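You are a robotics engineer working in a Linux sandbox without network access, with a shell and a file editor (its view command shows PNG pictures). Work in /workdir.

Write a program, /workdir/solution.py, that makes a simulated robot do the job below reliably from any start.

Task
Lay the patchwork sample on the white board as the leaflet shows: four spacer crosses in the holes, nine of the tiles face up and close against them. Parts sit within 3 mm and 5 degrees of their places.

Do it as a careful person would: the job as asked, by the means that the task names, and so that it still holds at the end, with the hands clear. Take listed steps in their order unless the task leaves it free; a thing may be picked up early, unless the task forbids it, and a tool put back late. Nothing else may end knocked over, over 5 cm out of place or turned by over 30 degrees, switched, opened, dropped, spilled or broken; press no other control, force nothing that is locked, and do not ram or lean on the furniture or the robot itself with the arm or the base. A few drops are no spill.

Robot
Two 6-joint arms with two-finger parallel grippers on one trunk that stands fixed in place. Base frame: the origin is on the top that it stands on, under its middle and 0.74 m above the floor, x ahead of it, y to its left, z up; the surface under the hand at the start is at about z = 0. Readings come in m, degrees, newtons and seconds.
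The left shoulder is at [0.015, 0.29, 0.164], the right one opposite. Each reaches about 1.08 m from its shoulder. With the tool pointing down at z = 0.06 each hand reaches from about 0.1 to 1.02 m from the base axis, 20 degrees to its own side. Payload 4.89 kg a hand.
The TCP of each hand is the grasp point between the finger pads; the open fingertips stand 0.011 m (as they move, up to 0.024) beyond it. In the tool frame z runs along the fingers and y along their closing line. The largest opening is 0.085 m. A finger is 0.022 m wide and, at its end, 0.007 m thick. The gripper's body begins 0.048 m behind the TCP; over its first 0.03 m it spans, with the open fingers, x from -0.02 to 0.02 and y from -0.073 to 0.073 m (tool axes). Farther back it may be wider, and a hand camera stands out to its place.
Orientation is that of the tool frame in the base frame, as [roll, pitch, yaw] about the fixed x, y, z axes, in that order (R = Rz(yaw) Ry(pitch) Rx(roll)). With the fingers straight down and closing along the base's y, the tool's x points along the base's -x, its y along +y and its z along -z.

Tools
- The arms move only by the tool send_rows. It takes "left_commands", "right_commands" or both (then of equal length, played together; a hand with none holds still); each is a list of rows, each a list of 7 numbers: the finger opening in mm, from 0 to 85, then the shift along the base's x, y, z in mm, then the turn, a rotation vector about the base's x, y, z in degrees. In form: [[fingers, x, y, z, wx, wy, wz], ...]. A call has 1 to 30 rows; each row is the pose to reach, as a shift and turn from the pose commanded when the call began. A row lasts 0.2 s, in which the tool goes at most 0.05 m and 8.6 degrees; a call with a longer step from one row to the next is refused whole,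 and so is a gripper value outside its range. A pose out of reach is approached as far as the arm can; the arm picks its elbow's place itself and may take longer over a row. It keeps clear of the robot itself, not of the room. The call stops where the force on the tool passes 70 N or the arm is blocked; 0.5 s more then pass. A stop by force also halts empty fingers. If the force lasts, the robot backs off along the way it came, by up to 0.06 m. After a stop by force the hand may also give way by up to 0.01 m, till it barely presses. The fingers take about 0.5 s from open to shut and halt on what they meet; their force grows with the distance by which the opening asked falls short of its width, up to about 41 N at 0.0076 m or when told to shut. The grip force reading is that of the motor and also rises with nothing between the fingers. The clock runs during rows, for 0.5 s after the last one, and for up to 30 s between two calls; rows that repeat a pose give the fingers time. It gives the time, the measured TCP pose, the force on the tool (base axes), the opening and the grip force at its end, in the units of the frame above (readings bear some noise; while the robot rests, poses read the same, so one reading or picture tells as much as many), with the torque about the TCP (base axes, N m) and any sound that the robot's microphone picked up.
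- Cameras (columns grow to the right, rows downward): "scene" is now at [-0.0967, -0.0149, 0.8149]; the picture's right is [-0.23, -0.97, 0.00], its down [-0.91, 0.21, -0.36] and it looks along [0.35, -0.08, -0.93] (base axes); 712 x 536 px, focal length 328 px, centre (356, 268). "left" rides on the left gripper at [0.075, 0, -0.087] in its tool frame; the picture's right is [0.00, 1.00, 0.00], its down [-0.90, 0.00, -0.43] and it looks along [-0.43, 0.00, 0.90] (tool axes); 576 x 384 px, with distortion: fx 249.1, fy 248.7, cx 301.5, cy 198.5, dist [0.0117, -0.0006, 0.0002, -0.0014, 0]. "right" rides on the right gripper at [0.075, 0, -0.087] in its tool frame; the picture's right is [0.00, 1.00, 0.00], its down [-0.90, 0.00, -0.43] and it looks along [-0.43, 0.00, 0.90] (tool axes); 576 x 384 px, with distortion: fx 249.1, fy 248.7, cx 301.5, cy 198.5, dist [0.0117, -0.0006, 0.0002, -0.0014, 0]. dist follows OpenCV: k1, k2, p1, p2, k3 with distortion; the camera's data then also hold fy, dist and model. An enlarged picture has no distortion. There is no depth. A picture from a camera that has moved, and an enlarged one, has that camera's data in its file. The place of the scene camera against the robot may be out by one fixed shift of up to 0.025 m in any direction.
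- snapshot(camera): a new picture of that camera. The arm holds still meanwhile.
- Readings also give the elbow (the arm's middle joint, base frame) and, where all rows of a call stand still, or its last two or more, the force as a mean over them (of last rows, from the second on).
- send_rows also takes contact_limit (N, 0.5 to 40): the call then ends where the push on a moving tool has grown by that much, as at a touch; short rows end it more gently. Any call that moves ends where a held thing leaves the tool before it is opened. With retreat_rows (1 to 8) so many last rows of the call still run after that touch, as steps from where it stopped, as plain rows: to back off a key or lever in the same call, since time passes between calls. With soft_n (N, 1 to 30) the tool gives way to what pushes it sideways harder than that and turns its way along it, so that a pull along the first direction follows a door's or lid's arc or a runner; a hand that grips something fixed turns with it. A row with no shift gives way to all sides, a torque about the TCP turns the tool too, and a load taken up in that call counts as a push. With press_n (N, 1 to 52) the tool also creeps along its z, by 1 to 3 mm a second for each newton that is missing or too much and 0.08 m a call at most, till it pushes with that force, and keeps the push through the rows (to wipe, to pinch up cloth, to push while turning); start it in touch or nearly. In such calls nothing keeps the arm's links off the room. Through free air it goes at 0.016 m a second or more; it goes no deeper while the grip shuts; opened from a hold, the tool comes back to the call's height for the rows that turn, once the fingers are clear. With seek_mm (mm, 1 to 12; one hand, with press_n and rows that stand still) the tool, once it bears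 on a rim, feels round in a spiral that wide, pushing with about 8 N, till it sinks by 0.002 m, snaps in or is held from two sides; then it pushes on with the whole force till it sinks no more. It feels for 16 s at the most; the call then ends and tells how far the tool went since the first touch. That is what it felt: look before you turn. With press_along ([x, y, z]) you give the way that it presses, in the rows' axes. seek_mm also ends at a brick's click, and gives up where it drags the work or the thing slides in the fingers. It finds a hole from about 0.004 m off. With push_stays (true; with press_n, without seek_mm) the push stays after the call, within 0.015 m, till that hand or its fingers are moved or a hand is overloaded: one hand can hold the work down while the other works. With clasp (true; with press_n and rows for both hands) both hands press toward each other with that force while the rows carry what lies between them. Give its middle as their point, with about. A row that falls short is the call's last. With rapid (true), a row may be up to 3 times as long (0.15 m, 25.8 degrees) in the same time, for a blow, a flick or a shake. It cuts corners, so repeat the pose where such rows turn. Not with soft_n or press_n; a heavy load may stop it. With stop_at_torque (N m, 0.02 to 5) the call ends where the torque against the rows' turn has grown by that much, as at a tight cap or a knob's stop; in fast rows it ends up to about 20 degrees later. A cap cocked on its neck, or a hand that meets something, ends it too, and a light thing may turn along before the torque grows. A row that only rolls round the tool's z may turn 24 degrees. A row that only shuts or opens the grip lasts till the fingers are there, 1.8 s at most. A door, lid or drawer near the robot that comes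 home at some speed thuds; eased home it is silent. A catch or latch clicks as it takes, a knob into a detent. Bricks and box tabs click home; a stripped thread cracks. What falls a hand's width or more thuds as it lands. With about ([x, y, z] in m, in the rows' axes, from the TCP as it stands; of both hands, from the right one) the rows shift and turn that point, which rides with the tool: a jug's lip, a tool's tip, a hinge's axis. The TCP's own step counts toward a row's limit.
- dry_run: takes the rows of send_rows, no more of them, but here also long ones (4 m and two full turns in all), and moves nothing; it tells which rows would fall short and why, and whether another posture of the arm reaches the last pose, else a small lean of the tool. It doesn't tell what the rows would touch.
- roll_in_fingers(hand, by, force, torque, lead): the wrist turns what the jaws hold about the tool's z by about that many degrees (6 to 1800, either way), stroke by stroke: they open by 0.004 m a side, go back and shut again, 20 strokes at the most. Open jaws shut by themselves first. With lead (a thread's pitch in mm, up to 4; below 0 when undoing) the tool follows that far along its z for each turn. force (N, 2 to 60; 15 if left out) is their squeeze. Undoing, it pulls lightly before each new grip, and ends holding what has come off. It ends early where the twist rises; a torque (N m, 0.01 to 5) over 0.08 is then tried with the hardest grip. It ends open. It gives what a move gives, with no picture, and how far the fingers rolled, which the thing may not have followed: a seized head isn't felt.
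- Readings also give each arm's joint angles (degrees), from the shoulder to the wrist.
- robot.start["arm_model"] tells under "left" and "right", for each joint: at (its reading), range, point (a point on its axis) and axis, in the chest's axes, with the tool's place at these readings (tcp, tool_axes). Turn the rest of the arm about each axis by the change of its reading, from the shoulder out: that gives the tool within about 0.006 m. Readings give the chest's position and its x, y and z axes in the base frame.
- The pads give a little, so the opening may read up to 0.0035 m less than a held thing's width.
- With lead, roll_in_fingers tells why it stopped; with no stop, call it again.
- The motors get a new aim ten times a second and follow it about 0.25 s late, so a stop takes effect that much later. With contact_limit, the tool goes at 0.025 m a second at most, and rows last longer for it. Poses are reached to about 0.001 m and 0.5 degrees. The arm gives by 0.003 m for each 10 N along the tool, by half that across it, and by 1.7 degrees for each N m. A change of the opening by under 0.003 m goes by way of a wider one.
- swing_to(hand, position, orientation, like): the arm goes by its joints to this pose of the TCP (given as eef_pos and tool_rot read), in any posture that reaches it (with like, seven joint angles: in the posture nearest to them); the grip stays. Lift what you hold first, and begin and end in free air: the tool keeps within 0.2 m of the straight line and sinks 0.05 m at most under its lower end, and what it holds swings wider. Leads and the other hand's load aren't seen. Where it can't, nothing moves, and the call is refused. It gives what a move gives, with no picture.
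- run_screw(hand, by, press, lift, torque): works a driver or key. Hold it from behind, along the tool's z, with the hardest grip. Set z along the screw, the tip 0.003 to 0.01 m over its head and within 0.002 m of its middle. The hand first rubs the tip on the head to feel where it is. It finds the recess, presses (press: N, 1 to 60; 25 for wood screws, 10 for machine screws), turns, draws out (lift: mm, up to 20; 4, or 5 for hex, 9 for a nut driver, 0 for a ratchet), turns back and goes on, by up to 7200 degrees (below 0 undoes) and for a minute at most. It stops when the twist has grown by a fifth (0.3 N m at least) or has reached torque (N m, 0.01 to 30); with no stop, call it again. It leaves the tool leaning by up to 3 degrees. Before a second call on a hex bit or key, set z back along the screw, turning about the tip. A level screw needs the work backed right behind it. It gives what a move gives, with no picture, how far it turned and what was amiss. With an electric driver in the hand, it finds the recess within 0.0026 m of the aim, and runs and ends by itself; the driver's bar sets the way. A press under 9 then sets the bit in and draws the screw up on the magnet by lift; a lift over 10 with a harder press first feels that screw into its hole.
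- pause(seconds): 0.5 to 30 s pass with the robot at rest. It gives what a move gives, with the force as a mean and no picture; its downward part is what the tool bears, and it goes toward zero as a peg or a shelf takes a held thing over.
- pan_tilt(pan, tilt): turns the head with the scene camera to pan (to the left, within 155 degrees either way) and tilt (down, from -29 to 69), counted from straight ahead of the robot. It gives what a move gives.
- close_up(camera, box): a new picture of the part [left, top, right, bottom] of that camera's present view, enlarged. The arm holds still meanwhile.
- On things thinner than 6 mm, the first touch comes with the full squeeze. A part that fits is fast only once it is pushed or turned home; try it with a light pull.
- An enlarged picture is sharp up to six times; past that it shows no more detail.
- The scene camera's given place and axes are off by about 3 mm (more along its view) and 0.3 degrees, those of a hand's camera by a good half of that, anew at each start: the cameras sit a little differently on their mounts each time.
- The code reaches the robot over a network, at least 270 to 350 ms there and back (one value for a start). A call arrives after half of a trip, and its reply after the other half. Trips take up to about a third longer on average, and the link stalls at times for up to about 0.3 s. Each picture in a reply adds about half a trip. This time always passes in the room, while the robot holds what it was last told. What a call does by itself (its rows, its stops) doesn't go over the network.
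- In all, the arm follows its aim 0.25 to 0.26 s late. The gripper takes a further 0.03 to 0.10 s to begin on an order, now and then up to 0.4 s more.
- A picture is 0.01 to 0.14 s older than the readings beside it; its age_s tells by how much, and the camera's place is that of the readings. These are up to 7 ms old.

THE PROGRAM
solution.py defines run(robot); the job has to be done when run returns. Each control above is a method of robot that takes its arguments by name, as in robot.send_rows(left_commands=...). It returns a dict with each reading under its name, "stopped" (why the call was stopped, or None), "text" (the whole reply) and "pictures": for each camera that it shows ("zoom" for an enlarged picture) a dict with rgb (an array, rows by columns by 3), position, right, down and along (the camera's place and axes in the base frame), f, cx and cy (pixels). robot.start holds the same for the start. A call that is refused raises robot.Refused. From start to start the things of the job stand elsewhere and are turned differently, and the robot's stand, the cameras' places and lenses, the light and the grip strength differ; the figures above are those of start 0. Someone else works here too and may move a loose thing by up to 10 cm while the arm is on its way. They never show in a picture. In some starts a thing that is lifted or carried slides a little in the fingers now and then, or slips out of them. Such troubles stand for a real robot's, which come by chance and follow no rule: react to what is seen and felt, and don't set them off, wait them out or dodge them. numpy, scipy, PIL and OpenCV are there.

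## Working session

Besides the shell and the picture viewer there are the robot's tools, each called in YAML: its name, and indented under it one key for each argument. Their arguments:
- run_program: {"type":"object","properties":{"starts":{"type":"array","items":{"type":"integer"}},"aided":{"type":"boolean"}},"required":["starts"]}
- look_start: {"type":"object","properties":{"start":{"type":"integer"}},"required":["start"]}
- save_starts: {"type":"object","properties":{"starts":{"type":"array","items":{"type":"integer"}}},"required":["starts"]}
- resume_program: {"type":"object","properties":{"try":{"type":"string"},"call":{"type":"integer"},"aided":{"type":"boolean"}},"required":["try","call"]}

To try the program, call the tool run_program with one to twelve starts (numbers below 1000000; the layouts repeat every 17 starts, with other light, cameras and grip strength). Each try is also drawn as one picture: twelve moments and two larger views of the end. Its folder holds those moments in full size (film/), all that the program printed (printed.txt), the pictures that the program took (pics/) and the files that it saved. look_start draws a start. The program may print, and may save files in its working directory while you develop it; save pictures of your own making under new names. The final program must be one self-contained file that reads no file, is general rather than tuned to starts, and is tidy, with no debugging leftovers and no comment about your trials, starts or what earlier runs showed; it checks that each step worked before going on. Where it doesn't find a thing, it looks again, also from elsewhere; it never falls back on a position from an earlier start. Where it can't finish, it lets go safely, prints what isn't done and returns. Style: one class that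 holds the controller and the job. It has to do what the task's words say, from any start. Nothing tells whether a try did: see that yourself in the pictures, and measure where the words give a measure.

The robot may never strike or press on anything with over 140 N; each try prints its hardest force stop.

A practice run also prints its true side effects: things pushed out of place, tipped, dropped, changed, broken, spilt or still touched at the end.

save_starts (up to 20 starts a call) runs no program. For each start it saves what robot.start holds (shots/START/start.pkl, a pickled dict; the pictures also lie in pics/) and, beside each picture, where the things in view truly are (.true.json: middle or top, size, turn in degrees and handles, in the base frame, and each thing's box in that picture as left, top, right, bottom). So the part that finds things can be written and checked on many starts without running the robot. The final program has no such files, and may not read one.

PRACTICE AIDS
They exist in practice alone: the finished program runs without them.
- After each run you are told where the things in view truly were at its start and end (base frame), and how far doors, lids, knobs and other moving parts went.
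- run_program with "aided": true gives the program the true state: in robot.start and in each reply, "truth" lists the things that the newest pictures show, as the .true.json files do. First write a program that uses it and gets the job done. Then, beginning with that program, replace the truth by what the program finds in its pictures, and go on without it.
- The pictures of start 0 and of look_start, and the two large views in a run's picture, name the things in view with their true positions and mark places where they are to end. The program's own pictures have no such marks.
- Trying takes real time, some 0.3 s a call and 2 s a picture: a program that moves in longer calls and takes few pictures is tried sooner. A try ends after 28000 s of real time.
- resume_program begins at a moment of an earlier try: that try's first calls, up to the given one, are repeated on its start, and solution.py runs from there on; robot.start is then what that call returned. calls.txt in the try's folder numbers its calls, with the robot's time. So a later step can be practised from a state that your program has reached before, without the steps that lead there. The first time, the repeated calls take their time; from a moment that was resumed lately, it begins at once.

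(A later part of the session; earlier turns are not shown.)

```bash
cd /workdir; ls; wc -l dev/p*.py; cat dev/p0_head.py; cat dev/p4_look.py
```

```text
__pycache__
dev
pics
runs
shots
solution.py
start0
view
  154 dev/p0_head.py
  175 dev/p1_arm.py
  370 dev/p2_vision.py
  178 dev/p3_motion.py
  252 dev/p4_look.py
  373 dev/p5_job.py
   15 dev/plot.py
 1517 total
"""Lay the patchwork sample: four spacer crosses, then the middle, edge and corner tiles.

The pattern is read from the card, the parts are found with the scene camera, and
each grasp and placement is measured with the hand cameras, which are calibrated
on the holes of the board. Lengths are in metres, angles in radians.
"""
import collections
import contextlib
import functools
import itertools
from types import SimpleNamespace

import cv2
import numpy as np
from scipy.optimize import least_squares
from scipy.spatial.transform import Rotation

DEG = np.pi / 180
UP = np.array([0.0, 0.0, 1.0])
SIGNS = np.array(list(itertools.product((-1, 1), repeat=3)))
HANDS = ("left", "right")

# The parts. A tile's frame lies in the middle of its face, a cross's at the tip of its peg.
BOARD_Z, BOARD_HALF = 0.018, 0.105
PITCH, HOLE = 0.056, 0.0066
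TILE, TILE_THICK = 0.052, 0.010
PEG, ARMS_TOP, CROSS_TOP = 0.009, 0.016, 0.035
CROSS_SECTIONS = np.array([  # of the peg, the arms and the handle: half length, half thickness and height
    [(1.75, 1.75, 0), (2.95, 2.95, 1.1), (2.95, 2.95, 9)],
    [(11.95, 1.55, 9), (11.95, 1.55, 15.75), (10.9, 0.4, 16.75)],
    [(6.9, 1.15, 16), (6.9, 1.15, 33.7), (6.4, 0.45, 34.55)]]) / 1000
CORNERS = [(1, 1), (1, -1), (-1, 1), (-1, -1)]
EDGES = [(1, 0), (0, 1), (0, -1), (-1, 0)]
MIDDLE = (0, 0)
SLOTS = [MIDDLE] + EDGES + CORNERS
NAMES = dict(zip(SLOTS, ("middle", "far", "left", "right", "near", "far left", "far right", "near left", "near right")))

# The card and the leaflet lean back on their stands: width, length up the slope.
SIGN_LEAN = 30 * DEG
CARD, LEAFLET = (0.225, 0.249), (0.42, 0.30)
CARD_PITCH, CARD_CELL, CARD_MIDDLE = 0.0673, 0.0635, 0.107

# The robot.
UPPER_ARM, FOREARM, WRIST_OFFSET, WRIST_LINK, TOOL_LENGTH = 0.425, 0.392, 0.134, 0.100, 0.242
JOINT_LOW = np.array([-165, -90, 8, -60, 15, -171]) * DEG
JOINT_HIGH = np.array([165, 107, 161.5, 268, 165, 171]) * DEG
FINGER_HALF, WIDE = 0.011, 0.085
CARRY, PUSH_GAP = 0.064, 0.032
# An idle arm rests out of the scene camera's way, or stands upright with its shoulder turned aside.
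REST = np.array([55, -22, 52, 30, 90, 0]) * DEG
PARKS = [REST] + [np.array([pan, 0, 20, 20, 90, 0]) * DEG for pan in (100, 140, 0, -50, -90)]
# From where the left hand looks for a missing part: x, y, yaw and lean in degrees.
LOOKOUTS = [(0.28, 0.02, 180, 25), (0.33, 0.0, 0, 0), (0.33, 0.3, 20, 10), (0.33, 0.48, 150, 25),
            (0.25, 0.22, 215, 25), (0.28, -0.2, 200, 25)]

# A tool pose, the width between the fingers, a cost, and whether the hold is good enough to set the part by.
Grasp = collections.namedtuple("Grasp", "tool width cost exact")


# ---------------------------------------------------------------- poses

def frame(position=(0, 0, 0), rotvec=(0, 0, 0)):
    pose = np.eye(4)
    pose[:3, :3] = Rotation.from_rotvec(rotvec).as_matrix()
    pose[:3, 3] = position
    return pose


def spun(yaw):
    return frame(rotvec=(0, 0, yaw))


def moved(pose, shift):
    return frame(shift) @ pose


def raised(pose, z):
    """The same pose at height z."""
    return moved(pose, UP * (z - pose[2, 3]))


def carried(pose, points):
    """Points of a frame in the base frame; also for a stack of poses."""
    shift = pose[:3, 3] if pose.ndim == 2 else pose[:, None, :3, 3]
    return np.asarray(points) @ np.swapaxes(pose[..., :3, :3], -1, -2) + shift


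def turn_between(start, goal):
    return Rotation.from_matrix(goal[:3, :3] @ start[:3, :3].T).as_rotvec()


def distance(first, second):
    return np.linalg.norm((first - second)[:3, 3])


def blend(start, goal, share):
    pose = frame(rotvec=turn_between(start, goal) * share) @ start
    pose[:3, 3] = (start + (goal - start) * share)[:3, 3]
    return pose


def heading(pose):
    return np.arctan2(pose[1, 0], pose[0, 0])


def wrapped(value):
    return (value + np.pi) % (2 * np.pi) - np.pi


def quarter_turns(pose):
    return [pose @ spun(quarter * np.pi / 2) for quarter in range(4)]


def angle(first, second):
    return np.linalg.norm(turn_between(first, second))


def nearest(poses, other):
    """The one of these poses that is turned least against the other."""
    return min(poses, key=lambda pose: angle(pose, other))


def over(square, half, points):
    """Whether points lie over a square."""
    return np.abs(carried(np.linalg.inv(square), points)[..., :2]).max(-1) < half


def hole_pose(board, corner):
    return board @ frame((corner[0] * PITCH / 2, corner[1] * PITCH / 2, 0))


def seat_pose(board, corner):
    return moved(hole_pose(board, corner), -UP * PEG)


def slot_pose(board, slot):
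    return board @ frame((slot[0] * PITCH, slot[1] * PITCH, TILE_THICK))


def tool_down(position, yaw, lean=0.0):
    """Fingers down and the camera looking along yaw; a positive lean brings the camera lower."""
    return frame(position, (0, 0, yaw)) @ frame(rotvec=(0, -lean, 0)) @ frame(rotvec=(0, np.pi, 0))


def pinch(axes, tips, yaw, lean, width):
    """The tool pose that puts the middle of the fingertips at a point, at this opening."""
    return axes @ tool_down(tips, yaw, lean) @ frame(-UP * fingertip(width))


def fingertip(gap):
    """How far the fingertips stand beyond the TCP at this opening."""
    return np.interp(gap, [0, 0.012, 0.030, 0.052, 0.060, 0.072, 0.085],
                     [0.0241, 0.0243, 0.0236, 0.0206, 0.0189, 0.0156, 0.011])


    # ------------------------------------------------------------ looking

    def look(self, camera, points):
        """A view of the scene camera or a hand's camera, enlarged to these points."""
        if camera in HANDS:
            self.state.update(self.robot.pause(seconds=0.5))
        pose = self.tool(camera) @ self.mount[camera] if camera in HANDS else self.scene_camera
        lens = self.robot.start["pictures"][camera]
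        size = np.array(lens["rgb"].shape[1::-1], float)
        pixels = project(SimpleNamespace(pose=pose, f=lens["f"], centre=(lens["cx"], lens["cy"])), points)
        pixels = np.clip(pixels.reshape(-1, 2), 0, size)
        half = size / 2 * max((np.ptp(pixels, axis=0) / size).max(), 1 / 6)
        middle = np.clip((pixels.min(0) + pixels.max(0)) / 2, half, size - half)
        box = np.clip(np.r_[middle - half, middle + half], 0, np.tile(size, 2))
        picture = self.robot.close_up(camera=camera, box=box.tolist())["pictures"]["zoom"]
        return SimpleNamespace(rgb=np.float32(picture["rgb"] * self.gains[camera]), pose=pose, f=picture["f"],
                               centre=np.array([picture["cx"], picture["cy"]]) - 0.5)

    def look_round(self, camera, place, half):
        return self.look(camera, place + lattice(half, half, half))

    def read_signs(self):
        """Finds the board, the leaflet and the card, and takes the nine faces from the card."""
        self.robot.pan_tilt(pan=0, tilt=69)
        self.scene_camera = camera_pose(self.robot.snapshot(camera="scene")["pictures"]["scene"])
        overview = self.look("scene", [(0.1, -0.55, 0), (0.1, 0.55, 0), (0.75, 0, 0.28)])
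        board = find_board(overview, (0.33, 0), 0.25)[0]
        view = self.look_round("scene", board[:3, 3], 0.14)
        board, contrast = find_board(view, board[:2, 3], 0.02)
        if contrast < 3:
            raise Trouble("the board is not seen")
        self.balance("scene", view, board)
        self.board = raised(board, BOARD_Z)
        self.scene_camera = overview.pose = moved(self.scene_camera, UP * (BOARD_Z - board[2, 3]))
        leaflet, card = (find_sign(overview, outline)[0] for outline in (LEAFLET_OUTLINE, CARD_OUTLINE))
        view = self.look("scene", carried(card @ frame((CARD_MIDDLE, 0, 0)), lattice(0.12, 0.12, 0.12)))
        card, contrast = fit_outline(view, CARD_OUTLINE[1:], card[None], (0.003, 0.0004), [1, 1, 1, 8, 8, 8])
        if contrast < 3:
            raise Trouble("the card is not seen")
        self.signs = [(leaflet, LEAFLET), (card, CARD)]
        for slot in SLOTS:
            cell = card @ frame((CARD_MIDDLE + slot[0] * CARD_PITCH, slot[1] * CARD_PITCH, 0))
            self.faces[slot] = sample(view, view.rgb.mean(2), carried(cell, FACE * CARD_CELL / TILE))

    def calibrate(self):
        """Looks at the holes from several sides to learn the hand cameras' mounts and the board's pose."""
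        mounts, board, sightings = self.mount, self.board, []
        for hand in HANDS:
            self.make_way(hand)
            ahead = np.arctan2(*(board[:3, 3] - self.shoulder[hand])[1::-1])
            for aside, height, turn, lean in ((0, 0.11, 0, 0), (0, 0.05, -115, 0), (0.04, 0.11, 0, 0), (0, 0.04, 0, 0),
                                              (0, 0.05, 115, 0), (-0.04, 0.11, 0, 0), (0, 0.06, 0, -25)):
                self.travel(hand, tool_down(carried(board, (0, aside, height)), ahead + turn * DEG, lean * DEG))
                reach = 0.040 if height > 0.1 else 0.010
                view = self.look_round(hand, board[:3, 3], PITCH / 2 + HOLE + reach)
                sightings.append((hand, self.tool(hand), view, find_holes(view, board, reach)))
                self.mount, board, error = fit_mounts(mounts, board, sightings)
            self.balance(hand, view, board)
        if error > 0.0005:
            self.mount = mounts
            raise Trouble(f"the hand cameras' views of the holes disagree by {error * 1000:.1f} mm")
        change = board @ np.linalg.inv(self.board)
        self.board, self.scene_camera = board, change @ self.scene_camera
        self.signs = [(change @ pose, size) for pose, size in self.signs]

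    def balance(self, camera, view, board):
        """Sets a camera's colours so that the board looks white."""
        white = np.nanmedian(sample(view, view.rgb, carried(board, lattice(0.02, 0.02, 0.002))), (0, 1))
        self.gains[camera] = self.gains[camera] * white.mean() / white

    def survey(self):
        """Finds the parts and the bare table anew with the scene camera."""
        laid = {slot: tile for slot, tile in self.tiles.items() if self.in_place(slot)}
        seated = [cross for cross in self.crosses if self.hole_of(cross)]
        for hand in HANDS:
            self.park(hand, REST)
        close = self.look_round("scene", self.board[:3, 3], 0.15)
        middles = np.array(list(itertools.product((0.42, 0.08), (0, -0.39, 0.39), [TILE_THICK])))
        views = [self.look("scene", middle + lattice(0.21, 0.235, 0.005)) for middle in middles]
        self.tiles, self.bare = {}, np.zeros(TABLE.shape[:2], bool)
        for view, middle in zip(views, middles):
            self.note_tiles(view, middle, 0.22)
        self.note_tiles(close, self.board[:3, 3] + UP * TILE_THICK, 0.13, TILE_LEANS)
        # A tile that lies on top of the work hides it, so what was in place is taken to be so still.
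        if any(slot not in self.tiles or self.tiles[slot].pose[2, 3] > 0.032 for slot in SLOTS if slot not in laid):
            self.tiles.update(laid)
            self.crosses = seated
        else:
            self.crosses = [cross for cross in seated
                            if np.mean(sample(close, redness(close.rgb), carried(cross.pose, HANDLE)) > PALE) > 0.9]
        for view in views:
            self.note_crosses(view)

    def search(self, found):
        """Looks over the table with the hand cameras until a missing part is found."""
        for hand, (x, y, yaw, lean) in itertools.product(HANDS, LOOKOUTS):
            if found():
                return
            side = np.sign(self.shoulder[hand][1])
            tool = tool_down((x, side * y, 0.25), side * yaw * DEG, lean * DEG)
            if self.room(hand, joints_for(self.shoulder[hand], tool[None]), REST) > 0:
                self.make_way(hand)
                self.travel(hand, tool)
                middle = raised(tool, TILE_THICK)[:3, 3] + spun(side * yaw * DEG)[:3, 0] * 0.005 * lean
                view = self.look_round(hand, middle, 0.22)
                self.note_tiles(view, middle, 0.22)
                self.note_tiles(view, middle, 0.15, TILE_LEANS)
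                self.note_crosses(view)

    def note_tiles(self, view, middle, reach, tilts=(np.eye(4),)):
        """Adds the tiles in a view to the known ones."""
        missing = {slot: face for slot, face in self.faces.items() if slot not in self.tiles}
        matches = [match_faces(view, missing, middle, reach, tilt) for tilt in tilts if missing]
        for slot in missing:
            for score, guess in sorted((match[slot] for match in matches), key=lambda one: -one[0])[:4]:
                tile = self.tile_at(view, slot, guess) if score > 0.4 else None
                if tile is not None:
                    self.tiles[slot] = new_tile(slot, tile)
                    self.bare |= over(tile, TILE / 2 + 0.004, TABLE)
                    break

    def note_crosses(self, view):
        """Adds the crosses in a view to the known ones; an outline may hold more than one."""
        leaflet = project(view, carried(self.signs[0][0], LEAFLET_PRINT).reshape(-1, 3))
        for pixels in orange_outlines(view):
            while inside(view, pixels).all() and hull_distance(leaflet, pixels).mean() > 0:
                rest = self.off_crosses(view, pixels)
                cross, error = self.resting_cross(view, rest) if len(rest) > 50 else (None, np.inf)
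                if error > 0.0015 or any(apart(cross, known.pose) < 0.012 for known in self.crosses):
                    break
                self.crosses.append(new_cross(cross))
        self.note_bare(view)

    def resting_cross(self, view, pixels, rests=CROSS_RESTS, freedom=(0.01, 0.01, 0, 0, 0, 0.5), guesses=()):
        """The cross that best explains an outline and fits what lies under it, and the mean error."""
        def doubt(cross):
            middle, low = carried(cross, CROSS_MIDDLE), carried(cross, CROSS_POINTS)[:, 2].min()
            if not over(self.board, BOARD_HALF, middle):
                return 0.0003 * abs(table - (low < 0.004))
            level = BOARD_Z + TILE_THICK * any(over(tile.pose, TILE / 2, middle) for tile in self.tiles.values())
            seated = any(distance(seat_pose(self.board, corner), cross) < 0.004 for corner in CORNERS)
            return 0.0003 * (abs(low - level) > 0.004 and not seated)

        round_it = pixels + (pixels - (pixels.min(0) + pixels.max(0)) / 2) * 0.3
        columns, rows = np.clip(round_it, 0, np.array(view.rgb.shape[1::-1]) - 1).astype(int).T
        table = np.mean(redness(view.rgb[rows, columns]) < GREEN)
        return find_cross(view, pixels, rests, freedom, doubt, guesses)

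    def off_crosses(self, view, pixels, but=None):
        """Those pixels of an outline that do not belong to a known cross."""
        for cross in self.crosses:
            if cross is not but:
                corners = project(view, carried(cross.pose, CROSS_POINTS))
                pixels = pixels[hull_distance(corners, pixels) * pixel_size(view, cross.pose[:3, 3]) > 0.003]
        return pixels

    def note_bare(self, view):
        """Marks where a view shows the table. Crosses count as table, since their shapes are known."""
        red = redness(cv2.GaussianBlur(view.rgb, (0, 0), 1.0))
        orange = smoothed(view, (red > ORANGE).astype(np.float32), self.board[:3, 3], 0.001) > 0.05
        free = ((red < GREEN) | orange).astype(np.float32)
        for z in (0, TILE_THICK - 0.001):
            self.bare |= sample(view, free, TABLE + UP * z) > 0.5

    def tile_at(self, view, slot, guess):
        """The pose of a tile near a guess, set down on the table or the board if it lies flat; else None."""
        tile, score = fit_face(view, self.faces[slot], guess)
        if tile[2, 2] > np.cos(3 * DEG):
            z = TILE_THICK + BOARD_Z * over(self.board, BOARD_HALF, tile[:3, 3])
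            if abs(tile[2, 3] - z) < 0.001 + 0.012 * distance(tile, view.pose):
                level = frame(level_hit(view, project(view, tile[:3, 3]), z)) @ spun(heading(tile))
                tile, score = fit_face(view, self.faces[slot], level, level=True)
        return tile if score > 0.62 and tile[2, 2] > 0.62 and -0.01 < tile[2, 3] < 0.07 else None

    def cross_at(self, hand, view, part, expected, fit):
        """The best fit to the outline of a cross near this pose, as far as nothing hides it."""
        middle, fits = carried(expected, CROSS_MIDDLE), []
        centre, scale = project(view, middle), pixel_size(view, middle)
        for pixels in orange_outlines(view, PALE) + orange_outlines(view):
            near = np.linalg.norm(pixels - centre, axis=1) * scale < 0.035
            pixels = self.off_crosses(view, pixels[near & inside(view, pixels)], part)
            for box, half in finger_boxes(self.gap(hand)):
                finger = project(view, carried(self.tool(hand), box + SIGNS * (half + 0.0008)))
                pixels = pixels[hull_distance(finger, pixels) > 0]
            if len(pixels) > 30 and np.linalg.norm(pixels.mean(0) - centre) * scale < 0.02:
                fits.append(fit(pixels))
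        return min(fits, key=lambda found: found[1], default=(None, np.inf))

    def see(self, hand, part):
        """Measures a resting part with the hand's camera, near the place where it was last seen."""
        def fit(pixels):
            level = self.resting_cross(view, pixels, guesses=[part.pose])
            if level[1] < 0.00025:
                return level
            cross, error = self.resting_cross(view, pixels, CROSS_LEANS, (0.01, 0.01, 0.002, 0.3, 0.3, 0.3))
            return (set_down(view, cross), error) if error < 0.6 * level[1] else level

        if part.slot is None:
            view = self.look(hand, carried(part.pose, CROSS_MIDDLE) + SIGNS * 0.026)
            cross, error = self.cross_at(hand, view, part, part.pose, fit)
            found = error < 0.0015 and not (self.hole_of(part) and distance(cross, part.pose) > 0.01)
            poses = quarter_turns(cross) if found else []
        else:
            place, face = part.pose[:3, 3], {part.slot: self.faces[part.slot]}
            view = self.look_round(hand, place, 0.055)
            guess = match_faces(view, face, place, 0.02, moved(part.pose, -place))[part.slot][1]
            tile = self.tile_at(view, part.slot, guess)
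            poses = [] if tile is None else self.alike(part.slot, tile)
        self.note_bare(view)
        if not poses:
            raise Trouble(f"the {part.name} is not where it was")
        part.pose = nearest(poses, part.pose)

    def see_held(self):
        """Measures how the held part sits in the fingers; gives the tool's pose in the part's frame."""
        def fit(pixels):
            found = fit_cross(view, pixels, expected, tool, (0.0002, 0.001, 0.0002, 0.01, 0.003, 0.03))
            if found[1] < 0.00012:
                return found
            freedom = (0.002, 0.001, 0.002, 0.01, 0.15, 0.03)
            guess = min(slid, key=lambda cross: mean_error(outline_errors(view, pixels, cross)))
            found = min((fit_cross(view, pixels, cross, tool, freedom) for cross in (expected, guess)),
                        key=lambda one: one[1])
            own = pixels[outline_errors(view, pixels, found[0]) < 0.001]
            return fit_cross(view, own, found[0], tool, freedom) if len(own) > 40 else found

        self.check_hold()
        if not self.held.grasp.exact:
            return self.held.grip
        hand, part = self.held.hand, self.held.part
        tool = self.tool(hand)
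        expected, pads = tool @ np.linalg.inv(self.held.grip), tool @ frame(UP * 0.017)
        slid = pads @ SLIDES @ np.linalg.inv(pads) @ expected
        if part.slot is None:
            view = self.look(hand, carried(expected, CROSS_MIDDLE) + SIGNS * 0.018)
            pose, error = self.cross_at(hand, view, part, expected, fit)
            good = error < 0.0004
        else:
            view = self.look(hand, carried(expected, SIGNS * (0.036, 0.036, 0.008)))
            face = self.faces[part.slot]
            pose, score = max((fit_face(view, face, guess) for guess in (expected, likeliest(view, face, slid))),
                              key=lambda one: one[1])
            good = score > 0.55
        if not good:
            raise Trouble(f"the {part.name} does not sit in the fingers as expected")
        return np.linalg.inv(pose) @ self.tool(hand)

    def alike(self, slot, tile):
        """The poses in which a tile looks the same as in this one."""
        face = texture(self.faces[slot], 3)
        return [pose for k, pose in enumerate(quarter_turns(tile)) if np.mean(face * np.rot90(face, k)) > 0.8]
```

```bash
cd /workdir; cat dev/p5_job.py
```

```text
    # ------------------------------------------------------------ planning

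    def obstacles(self, part):
        """Points on everything that stands on the table, but this part."""
        unknown = cv2.morphologyEx(np.uint8(~self.bare), cv2.MORPH_OPEN, np.ones((3, 3))) > 0
        points = [TABLE[unknown] + UP * BOARD_Z, carried(self.board, lattice(BOARD_HALF, BOARD_HALF, 0.003))]
        points += [carried(other.pose, other.points) for other in (*self.tiles.values(), *self.crosses)
                   if other is not part]
        return np.vstack([some.reshape(-1, 3) for some in points])

    def effort(self, hand, tools, support, park):
        """What it costs an arm to come down to each of these poses; infinite where it has no room."""
        shoulder = self.shoulder[hand]
        joints = joints_for(shoulder, tools)
        above = joints_for(shoulder, np.array([lifted(tool, support) for tool in tools]))
        room = np.minimum(self.room(hand, joints, park), self.room(hand, above, park))
        cost = (np.interp(room, [-0.008, 0, 0.015], [12, 3, 0]) + 2 * np.linalg.norm(tools[:, :3, 3] - shoulder, axis=1)
                + 0.1 * np.abs(joints[:, 5] - self.joints(hand)[5]) + 0.7 * (self.tool(hand)[2, 3] > 0.45)
                + 20 * tools[:, 2, 1] ** 2)
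        for tried_hand, tried in self.tried:
            cost += 3 * (tried_hand == hand) * (np.abs((tools - tried) * (1, 1, 1, 10)).max((1, 2)) < 0.2)
        return np.where(room > -0.008, cost, np.inf)

    def picks(self, part, pose):
        """The ways to take a part that lies at this pose, the easiest first."""
        obstacles, support = self.obstacles(part), underside(part, pose)
        grasps = list(part.grasps(pose))
        tools = np.array([grasp.tool for grasp in grasps])
        arms = list(itertools.product(HANDS, PARKS))
        efforts = np.array([self.effort(hand, tools, support, park) + 2 * (park is not REST) for hand, park in arms])
        ways = []
        for grasp, effort in zip(grasps, efforts.T):
            if np.isinf(effort.min()):
                continue
            openings = np.add(grasp.width, part.slacks)
            shut, *free = (clearance(grasp.tool, gap, obstacles, support) for gap in (grasp.width, *openings))
            free = np.minimum(free, shut)
            tight = np.maximum(0.003 - free, 0) * 1000 + np.arange(len(free)) + 20 * (free < 0.0005)
            cost = grasp.cost + tight.min()
            for hand in HANDS:
                best = min((k for k, arm in enumerate(arms) if arm[0] == hand), key=effort.__getitem__)
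                ways.append(SimpleNamespace(hand=hand, park=arms[best][1], grasp=grasp, free=free[tight.argmin()],
                                            opening=openings[tight.argmin()], cost=cost + effort[best]))
        return sorted((way for way in ways if np.isfinite(way.cost)), key=lambda way: way.cost)

    def puts(self, part, pose, way, goals):
        """The goals at which a part, taken from this pose in this way, can be let go of, the easiest first."""
        obstacles, tools = self.obstacles(part), np.array(goals) @ np.linalg.inv(pose) @ way.grasp.tool
        efforts = self.effort(way.hand, tools, BOARD_Z, way.park)
        for k in np.argsort(efforts)[:np.isfinite(efforts).sum()]:
            if all(clearance(tools[k], way.grasp.width + slack, obstacles, BOARD_Z) > 0.001
                   for slack in (part.slacks[1], 0)):
                yield goals[k]

    def direct_way(self, part, pose, ways):
        """The first of these ways to take a part from which it can be put in its place."""
        for way in ways:
            for goal in self.puts(part, pose, way, self.homes(part)) if way.grasp.exact else []:
                return SimpleNamespace(**vars(way), goal=goal)
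        return None

    def plan(self, part):
        """A way to the part's place or, where that is much easier, to a stop at which it is taken anew."""
        ways = self.picks(part, part.pose)
        best = self.direct_way(part, part.pose, ways) or SimpleNamespace(cost=np.inf)
        for way in ways[:3]:
            for stop in itertools.islice(self.puts(part, part.pose, way, self.stops(part)), 12):
                if best.cost < way.cost + 10:
                    break
                onward = self.direct_way(part, stop, self.picks(part, stop))
                detour = 6 + (onward.cost if onward else 40)
                if way.cost + detour < best.cost:
                    best = SimpleNamespace(**vars(way), goal=stop)
                    best.cost += detour
        return best

    def homes(self, part):
        """The poses to which a part is brought. A corner tile stays out by a finger's thickness."""
        if part.slot is None:
            return [pose for corner in self.empty_holes() for pose in quarter_turns(seat_pose(self.board, corner))]
        outs = [(0.016, 0.001), (0.001, 0.016)] if part.slot in CORNERS else [(0.0003, 0.0003)]
        return [pose for out in outs for pose in
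                self.alike(part.slot, slot_pose(self.board, part.slot) @ frame((*np.multiply(out, part.slot), 0)))]

    def stops(self, part):
        """Free poses near the corners of the board, where a part can be put down and taken anew."""
        if part.slot is not None:
            rests, turns = [frame(UP * TILE_THICK)], 4
        elif part.pose[2, 2] < -0.8:  # a cross that stands on its handle is set down aslant, so that it lies down
            rests, turns = quarter_turns(lying(125 * DEG, 45 * DEG)), 12
        else:
            middle = carried(part.pose, CROSS_MIDDLE)
            rests, turns = [moved(part.pose, (-middle[0], -middle[1], -underside(part, part.pose)))], 12
        obstacles = self.obstacles(part)
        high = obstacles[obstacles[:, 2] > BOARD_Z + 0.003]
        spots = [self.board @ frame((x * 0.072, y * 0.072, 0)) for x, y in CORNERS]
        return [spot @ spun(2 * np.pi * k / turns) @ rest
                for spot in spots if not over(spot, 0.03, high).any() for k in range(turns) for rest in rests]

    # ------------------------------------------------------------ handling

    def holds(self):
        return abs(self.gap(self.held.hand) - self.held.grasp.width) < 0.006

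    def check_hold(self):
        if not self.holds():
            raise Trouble(f"the fingers are {self.gap(self.held.hand) * 1000:.0f} mm apart "
                          f"and do not hold the {self.held.part.name}")

    def descend(self, hand, tool):
        if not (self.line(hand, raised(tool, self.aim[hand][2, 3])) and self.line(hand, tool, 0.005, contact_limit=5)):
            raise Trouble(f"the {hand} hand was stopped on its way down: {self.state['stopped'] or 'it fell short'}")

    def rise(self, hand, support, aside=np.zeros(3)):
        """Goes up from the support to the height for carrying, at first aslant if it has to step aside."""
        top = moved(lifted(self.aim[hand], support), aside)
        knee = [moved(self.aim[hand], aside + UP * np.linalg.norm(aside))] if aside.any() else []
        if not all(self.line(hand, pose, 0.012) for pose in knee + [top]):
            raise Trouble(f"the {hand} hand was stopped on its way up: {self.state['stopped'] or 'it fell short'}")

    def sidestep(self, part):
        """The level shift with which a part rises past the mast and the feet of the arms."""
        aside, points = np.zeros(3), carried(part.pose, part.points)[:, :2]
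        for post, radius in [(np.zeros(2), 0.085)] + [(shoulder[:2], 0.108) for shoulder in self.shoulder.values()]:
            away = points.mean(0) - post
            aside[:2] += away / np.linalg.norm(away) * max(radius - np.linalg.norm(points - post, axis=1).min(), 0)
        return aside

    def approach(self, part):
        """Brings a hand over a part and measures it; gives the way to take it, or None if it may stay."""
        for needed in (0.0005, 0.0005, -0.002, -0.002):
            way, before = self.plan(part), part.pose
            if np.isinf(way.cost):
                raise Trouble(f"no hand gets at the {part.name}")
            way.grip = np.linalg.inv(before) @ way.grasp.tool
            self.trying = [(way.hand, pose @ way.grip) for pose in (before, way.goal)]
            self.make_way(way.hand, way.park)
            self.set_opening(way.hand, max(way.opening, 0.032))
            self.travel(way.hand, lifted(way.grasp.tool, underside(part, before)))
            self.see(way.hand, part)
            if self.nearly_home(part):
                return None
            if (way.free > needed and distance(before, part.pose) < np.clip(way.free, 0.001, 0.004)
                    and angle(before, part.pose) < 5 * DEG):
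                return way
        raise Trouble(f"there is no room for the fingers at the {part.name}")

    def bring(self, part):
        """Takes a part, carries it to the planned goal and looks how it came to lie."""
        way = self.approach(part)
        if way is None:
            return
        hand, aside = way.hand, self.sidestep(part)
        self.set_opening(hand, way.opening)
        self.descend(hand, part.pose @ way.grip)
        self.settle(hand, part.pose @ way.grip)
        self.held = SimpleNamespace(hand=hand, part=part, grasp=way.grasp, grip=way.grip)
        self.set_opening(hand, max(way.grasp.width - 0.012, 0), rows=6)
        self.held.grip = np.linalg.inv(part.pose) @ self.tool(hand)
        self.check_hold()
        self.rise(hand, underside(part, part.pose), aside)
        part.pose = moved(part.pose, aside)
        self.put(way.goal)
        self.see(hand, part)

    def put(self, goal):
        """Carries the held part over its goal, measures it in the fingers, lowers it and lets go."""
        hand, part = self.held.hand, self.held.part
        support, opening = underside(part, goal), self.held.grasp.width + part.slacks[1]
        first_touch = (BOARD_Z if part.slot is None else BOARD_Z - PEG + CROSS_TOP) - support
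        self.see_held()
        for _ in range(3):
            for _ in range(3):
                self.travel(hand, lifted(goal @ self.held.grip, support), 0.025)
                before, self.held.grip = self.held.grip, self.see_held()
                if distance(before, self.held.grip) < 0.0015 and angle(before, self.held.grip) < 3 * DEG:
                    break
            if clearance(goal @ self.held.grip, opening, self.obstacles(part), BOARD_Z - 0.001) < 0:
                raise Trouble(f"the {part.name} has slid too far in the fingers")
            start = moved(goal, UP * (first_touch + 0.012)) @ self.held.grip
            self.descend(hand, start)
            self.settle(hand, start, 0.0015, 0.35 * DEG)
            if self.lower(goal, first_touch):
                self.set_opening(hand, opening)
                self.held, part.pose = None, goal
                return self.rise(hand, support)
            self.line(hand, raised(self.aim[hand], lifted(goal @ self.held.grip, support)[2, 3]), 0.01)
        raise Trouble(f"the {part.name} does not go down into its place")

    def lower(self, goal, first_touch):
        """Creeps onto the vertical through the goal and down along it; tells whether the held part got home."""
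        def to_go():
            return (goal - self.tool(hand) @ np.linalg.inv(self.held.grip))[:3, 3]

        def home(within):
            self.check_hold()
            return -to_go()[2] < within

        hand = self.held.hand
        for _ in range(8):
            if -to_go()[2] < first_touch + 0.003:
                break
            self.creep(hand, (*to_go()[:2], -0.003), 3, 2)
        for force in (3, 6):
            for _ in range(10):
                if self.creep(hand, -UP, force, int(np.clip(-to_go()[2] * 1000, 3, 20))) < 0.001:
                    break
            if home(0.002):
                return True
        if self.held.part.slot is None and not home(0.004):
            self.creep(hand, -UP, 8, 4, seek_mm=4)
        return home(0.004)

    def push(self, part, axis):
        """Pushes a tile against the crosses along an axis of the board, with the edges of both fingers."""
        inward = -part.slot[axis] * self.board[:3, axis]
        misfit = self.misfit(part)
        run_up = 0.005 + 0.03 * misfit[3]
        start = raised(part.pose, BOARD_Z + 0.003 + fingertip(PUSH_GAP))[:3, 3]
        start = start - inward * (TILE / 2 + FINGER_HALF + run_up)
        tools = np.array([tool_down(start, np.arctan2(sign * inward[1], sign * inward[0])) for sign in (1, -1)])
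        efforts = np.array([self.effort(hand, tools, BOARD_Z, REST) for hand in HANDS])
        which, turn = np.unravel_index(efforts.argmin(), efforts.shape)
        hand, tool = HANDS[which], tools[turn]
        if np.isinf(efforts.min()) or clearance(tool, PUSH_GAP, self.obstacles(part), BOARD_Z) < 0.001:
            raise Trouble(f"there is no room to push the {part.name}")
        self.trying = [(hand, tool)]
        self.make_way(hand)
        self.set_opening(hand, PUSH_GAP)
        self.travel(hand, lifted(tool, BOARD_Z))
        self.descend(hand, tool)
        self.settle(hand, tool)
        end = moved(tool, inward * (run_up + misfit[axis]))
        self.line(hand, moved(end, -inward * 0.003), 0.002, contact_limit=4)
        for _ in range(6):
            left = (end - self.tool(hand))[:3, 3] @ inward
            if left < 0.0003 or (self.creep(hand, inward, 2, 3) < 0.0003 and left < 0.001):
                break
        self.line(hand, moved(self.aim[hand], -inward * 0.004))
        self.rise(hand, BOARD_Z)
        part.pose = moved(part.pose, inward * misfit[axis])
        self.set_opening(hand, TILE + part.slacks[0])
        self.line(hand, moved(self.aim[hand], inward * (TILE / 2 + FINGER_HALF)))
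        self.see(hand, part)

    def let_go(self):
        """Puts a held part back where it was taken and draws the hands up."""
        if self.held:
            hand, part = self.held.hand, self.held.part
            tool = part.pose @ self.held.grip
            if self.holds() and distance(self.tool(hand), tool) > 0.003:
                with contextlib.suppress(Trouble, self.robot.Refused):
                    above = lifted(tool, underside(part, part.pose))
                    self.line(hand, raised(self.aim[hand], max(self.aim[hand][2, 3], above[2, 3])), 0.012)
                    self.travel(hand, above, 0.025)
                    self.descend(hand, tool)
            self.set_opening(hand, min(max(self.gap(hand), self.held.grasp.width) + part.slacks[1], WIDE))
            self.held = None
        for hand in HANDS:
            if self.aim[hand][2, 3] < 0.11:
                self.line(hand, raised(self.aim[hand], 0.11), 0.012)

    # ------------------------------------------------------------ the steps

    def hole_of(self, cross):
        """The hole in which a cross sits squarely, or None."""
        for corner in CORNERS:
            seat = seat_pose(self.board, corner)
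            if distance(seat, cross.pose) < 0.002 and angle(nearest(quarter_turns(cross.pose), seat), seat) < 4 * DEG:
                return corner
        return None

    def empty_holes(self):
        filled = [self.hole_of(cross) for cross in self.crosses]
        return [corner for corner in CORNERS if corner not in filled]

    def misfit(self, tile):
        """A tile's offset from its slot along the board's axes, outward if it has an outer side; then its turn."""
        slot = slot_pose(self.board, tile.slot)
        x, y, z = carried(np.linalg.inv(slot), tile.pose[:3, 3])
        offsets = [offset * side if side else abs(offset) for offset, side in zip((x, y, z), (*tile.slot, 0))]
        return np.array([*offsets, angle(nearest(self.alike(tile.slot, tile.pose), slot), slot)])

    def in_place(self, slot):
        if slot not in self.tiles:
            return False
        misfit = self.misfit(self.tiles[slot])
        return np.linalg.norm(misfit[:3]) < 0.002 and misfit[3] < 3 * DEG

    def nearly_home(self, part):
        """Whether a part is in its place, or lies so that pushing it inward takes it there."""
        if part.slot is None:
            return self.hole_of(part) is not None
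        *offsets, height, turn = self.misfit(part)
        if part.slot == MIDDLE or height > 0.001 or turn > 12 * DEG:
            return self.in_place(part.slot)
        if part.slot in EDGES:
            return max(np.abs(offsets)) < 0.007
        return max(offsets) < 0.019 and min(offsets) > (-0.0015 if max(offsets) < 0.008 else -0.0002)

    def set_cross(self):
        def loose():
            return [cross for cross in self.crosses if not self.hole_of(cross)]

        self.search(loose)
        if not loose():
            raise Trouble("no loose cross is seen")
        cross = min(loose(), key=lambda one: self.plan(one).cost - 12 * (one.pose[2, 2] < 0.7))
        for _ in range(3):
            self.bring(cross)
            if self.nearly_home(cross):
                return
        raise Trouble("the cross does not sit squarely in its hole")

    def lay_tile(self, slot):
        self.search(lambda: slot in self.tiles)
        if slot not in self.tiles:
            raise Trouble(f"the {NAMES[slot]} tile is not seen")
        tile = self.tiles[slot]
        for _ in range(6):
            outward = self.misfit(tile)[:2] * np.abs(slot)
            if not self.nearly_home(tile):
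                self.bring(tile)
            elif outward.max() > 0.001 or not self.in_place(slot):
                self.push(tile, np.argmax(outward + 0.01 * np.abs(slot)))
            else:
                break
        if not self.in_place(slot):
            raise Trouble(f"the {tile.name} does not lie in its place")

    def still_to_do(self):
        """The steps that are not done, in the leaflet's order."""
        steps = [(f"the {NAMES[corner]} cross", self.set_cross) for corner in self.empty_holes()]
        return steps + [(f"the {NAMES[slot]} tile", functools.partial(self.lay_tile, slot))
                        for slot in SLOTS if not self.in_place(slot)]

    def prepare(self):
        for hand in HANDS:
            self.line(hand, raised(self.aim[hand], max(self.aim[hand][2, 3], 0.40)), 0.04)
        for hand in HANDS:
            self.park(hand, REST)
        self.read_signs()
        self.calibrate()

    def work(self):
        """Works through the steps; after any trouble, and at the end, it looks over the whole table again."""
        failures, ready = collections.Counter(), False
        for _ in range(50):
            step, left = "the preparation", None
            try:
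                if not ready:
                    self.prepare()
                    ready = True
                self.survey()
                if not self.still_to_do():
                    return
                while self.still_to_do():
                    (step, action), left = self.still_to_do()[0], len(self.still_to_do())
                    action()
            except (Trouble, self.robot.Refused) as trouble:
                print(f"Trouble with {step}: {trouble}.")
                self.tried, self.trying = self.tried + self.trying, []
                self.let_go()
                failures[left] += 1
                if failures[left] == 9:
                    break
        steps = [step for step, _ in self.still_to_do()] if ready else ["the whole sample"]
        print("Not done:", ", ".join(steps) or "the last check")


def run(robot):
    Patchwork(robot).work()
```

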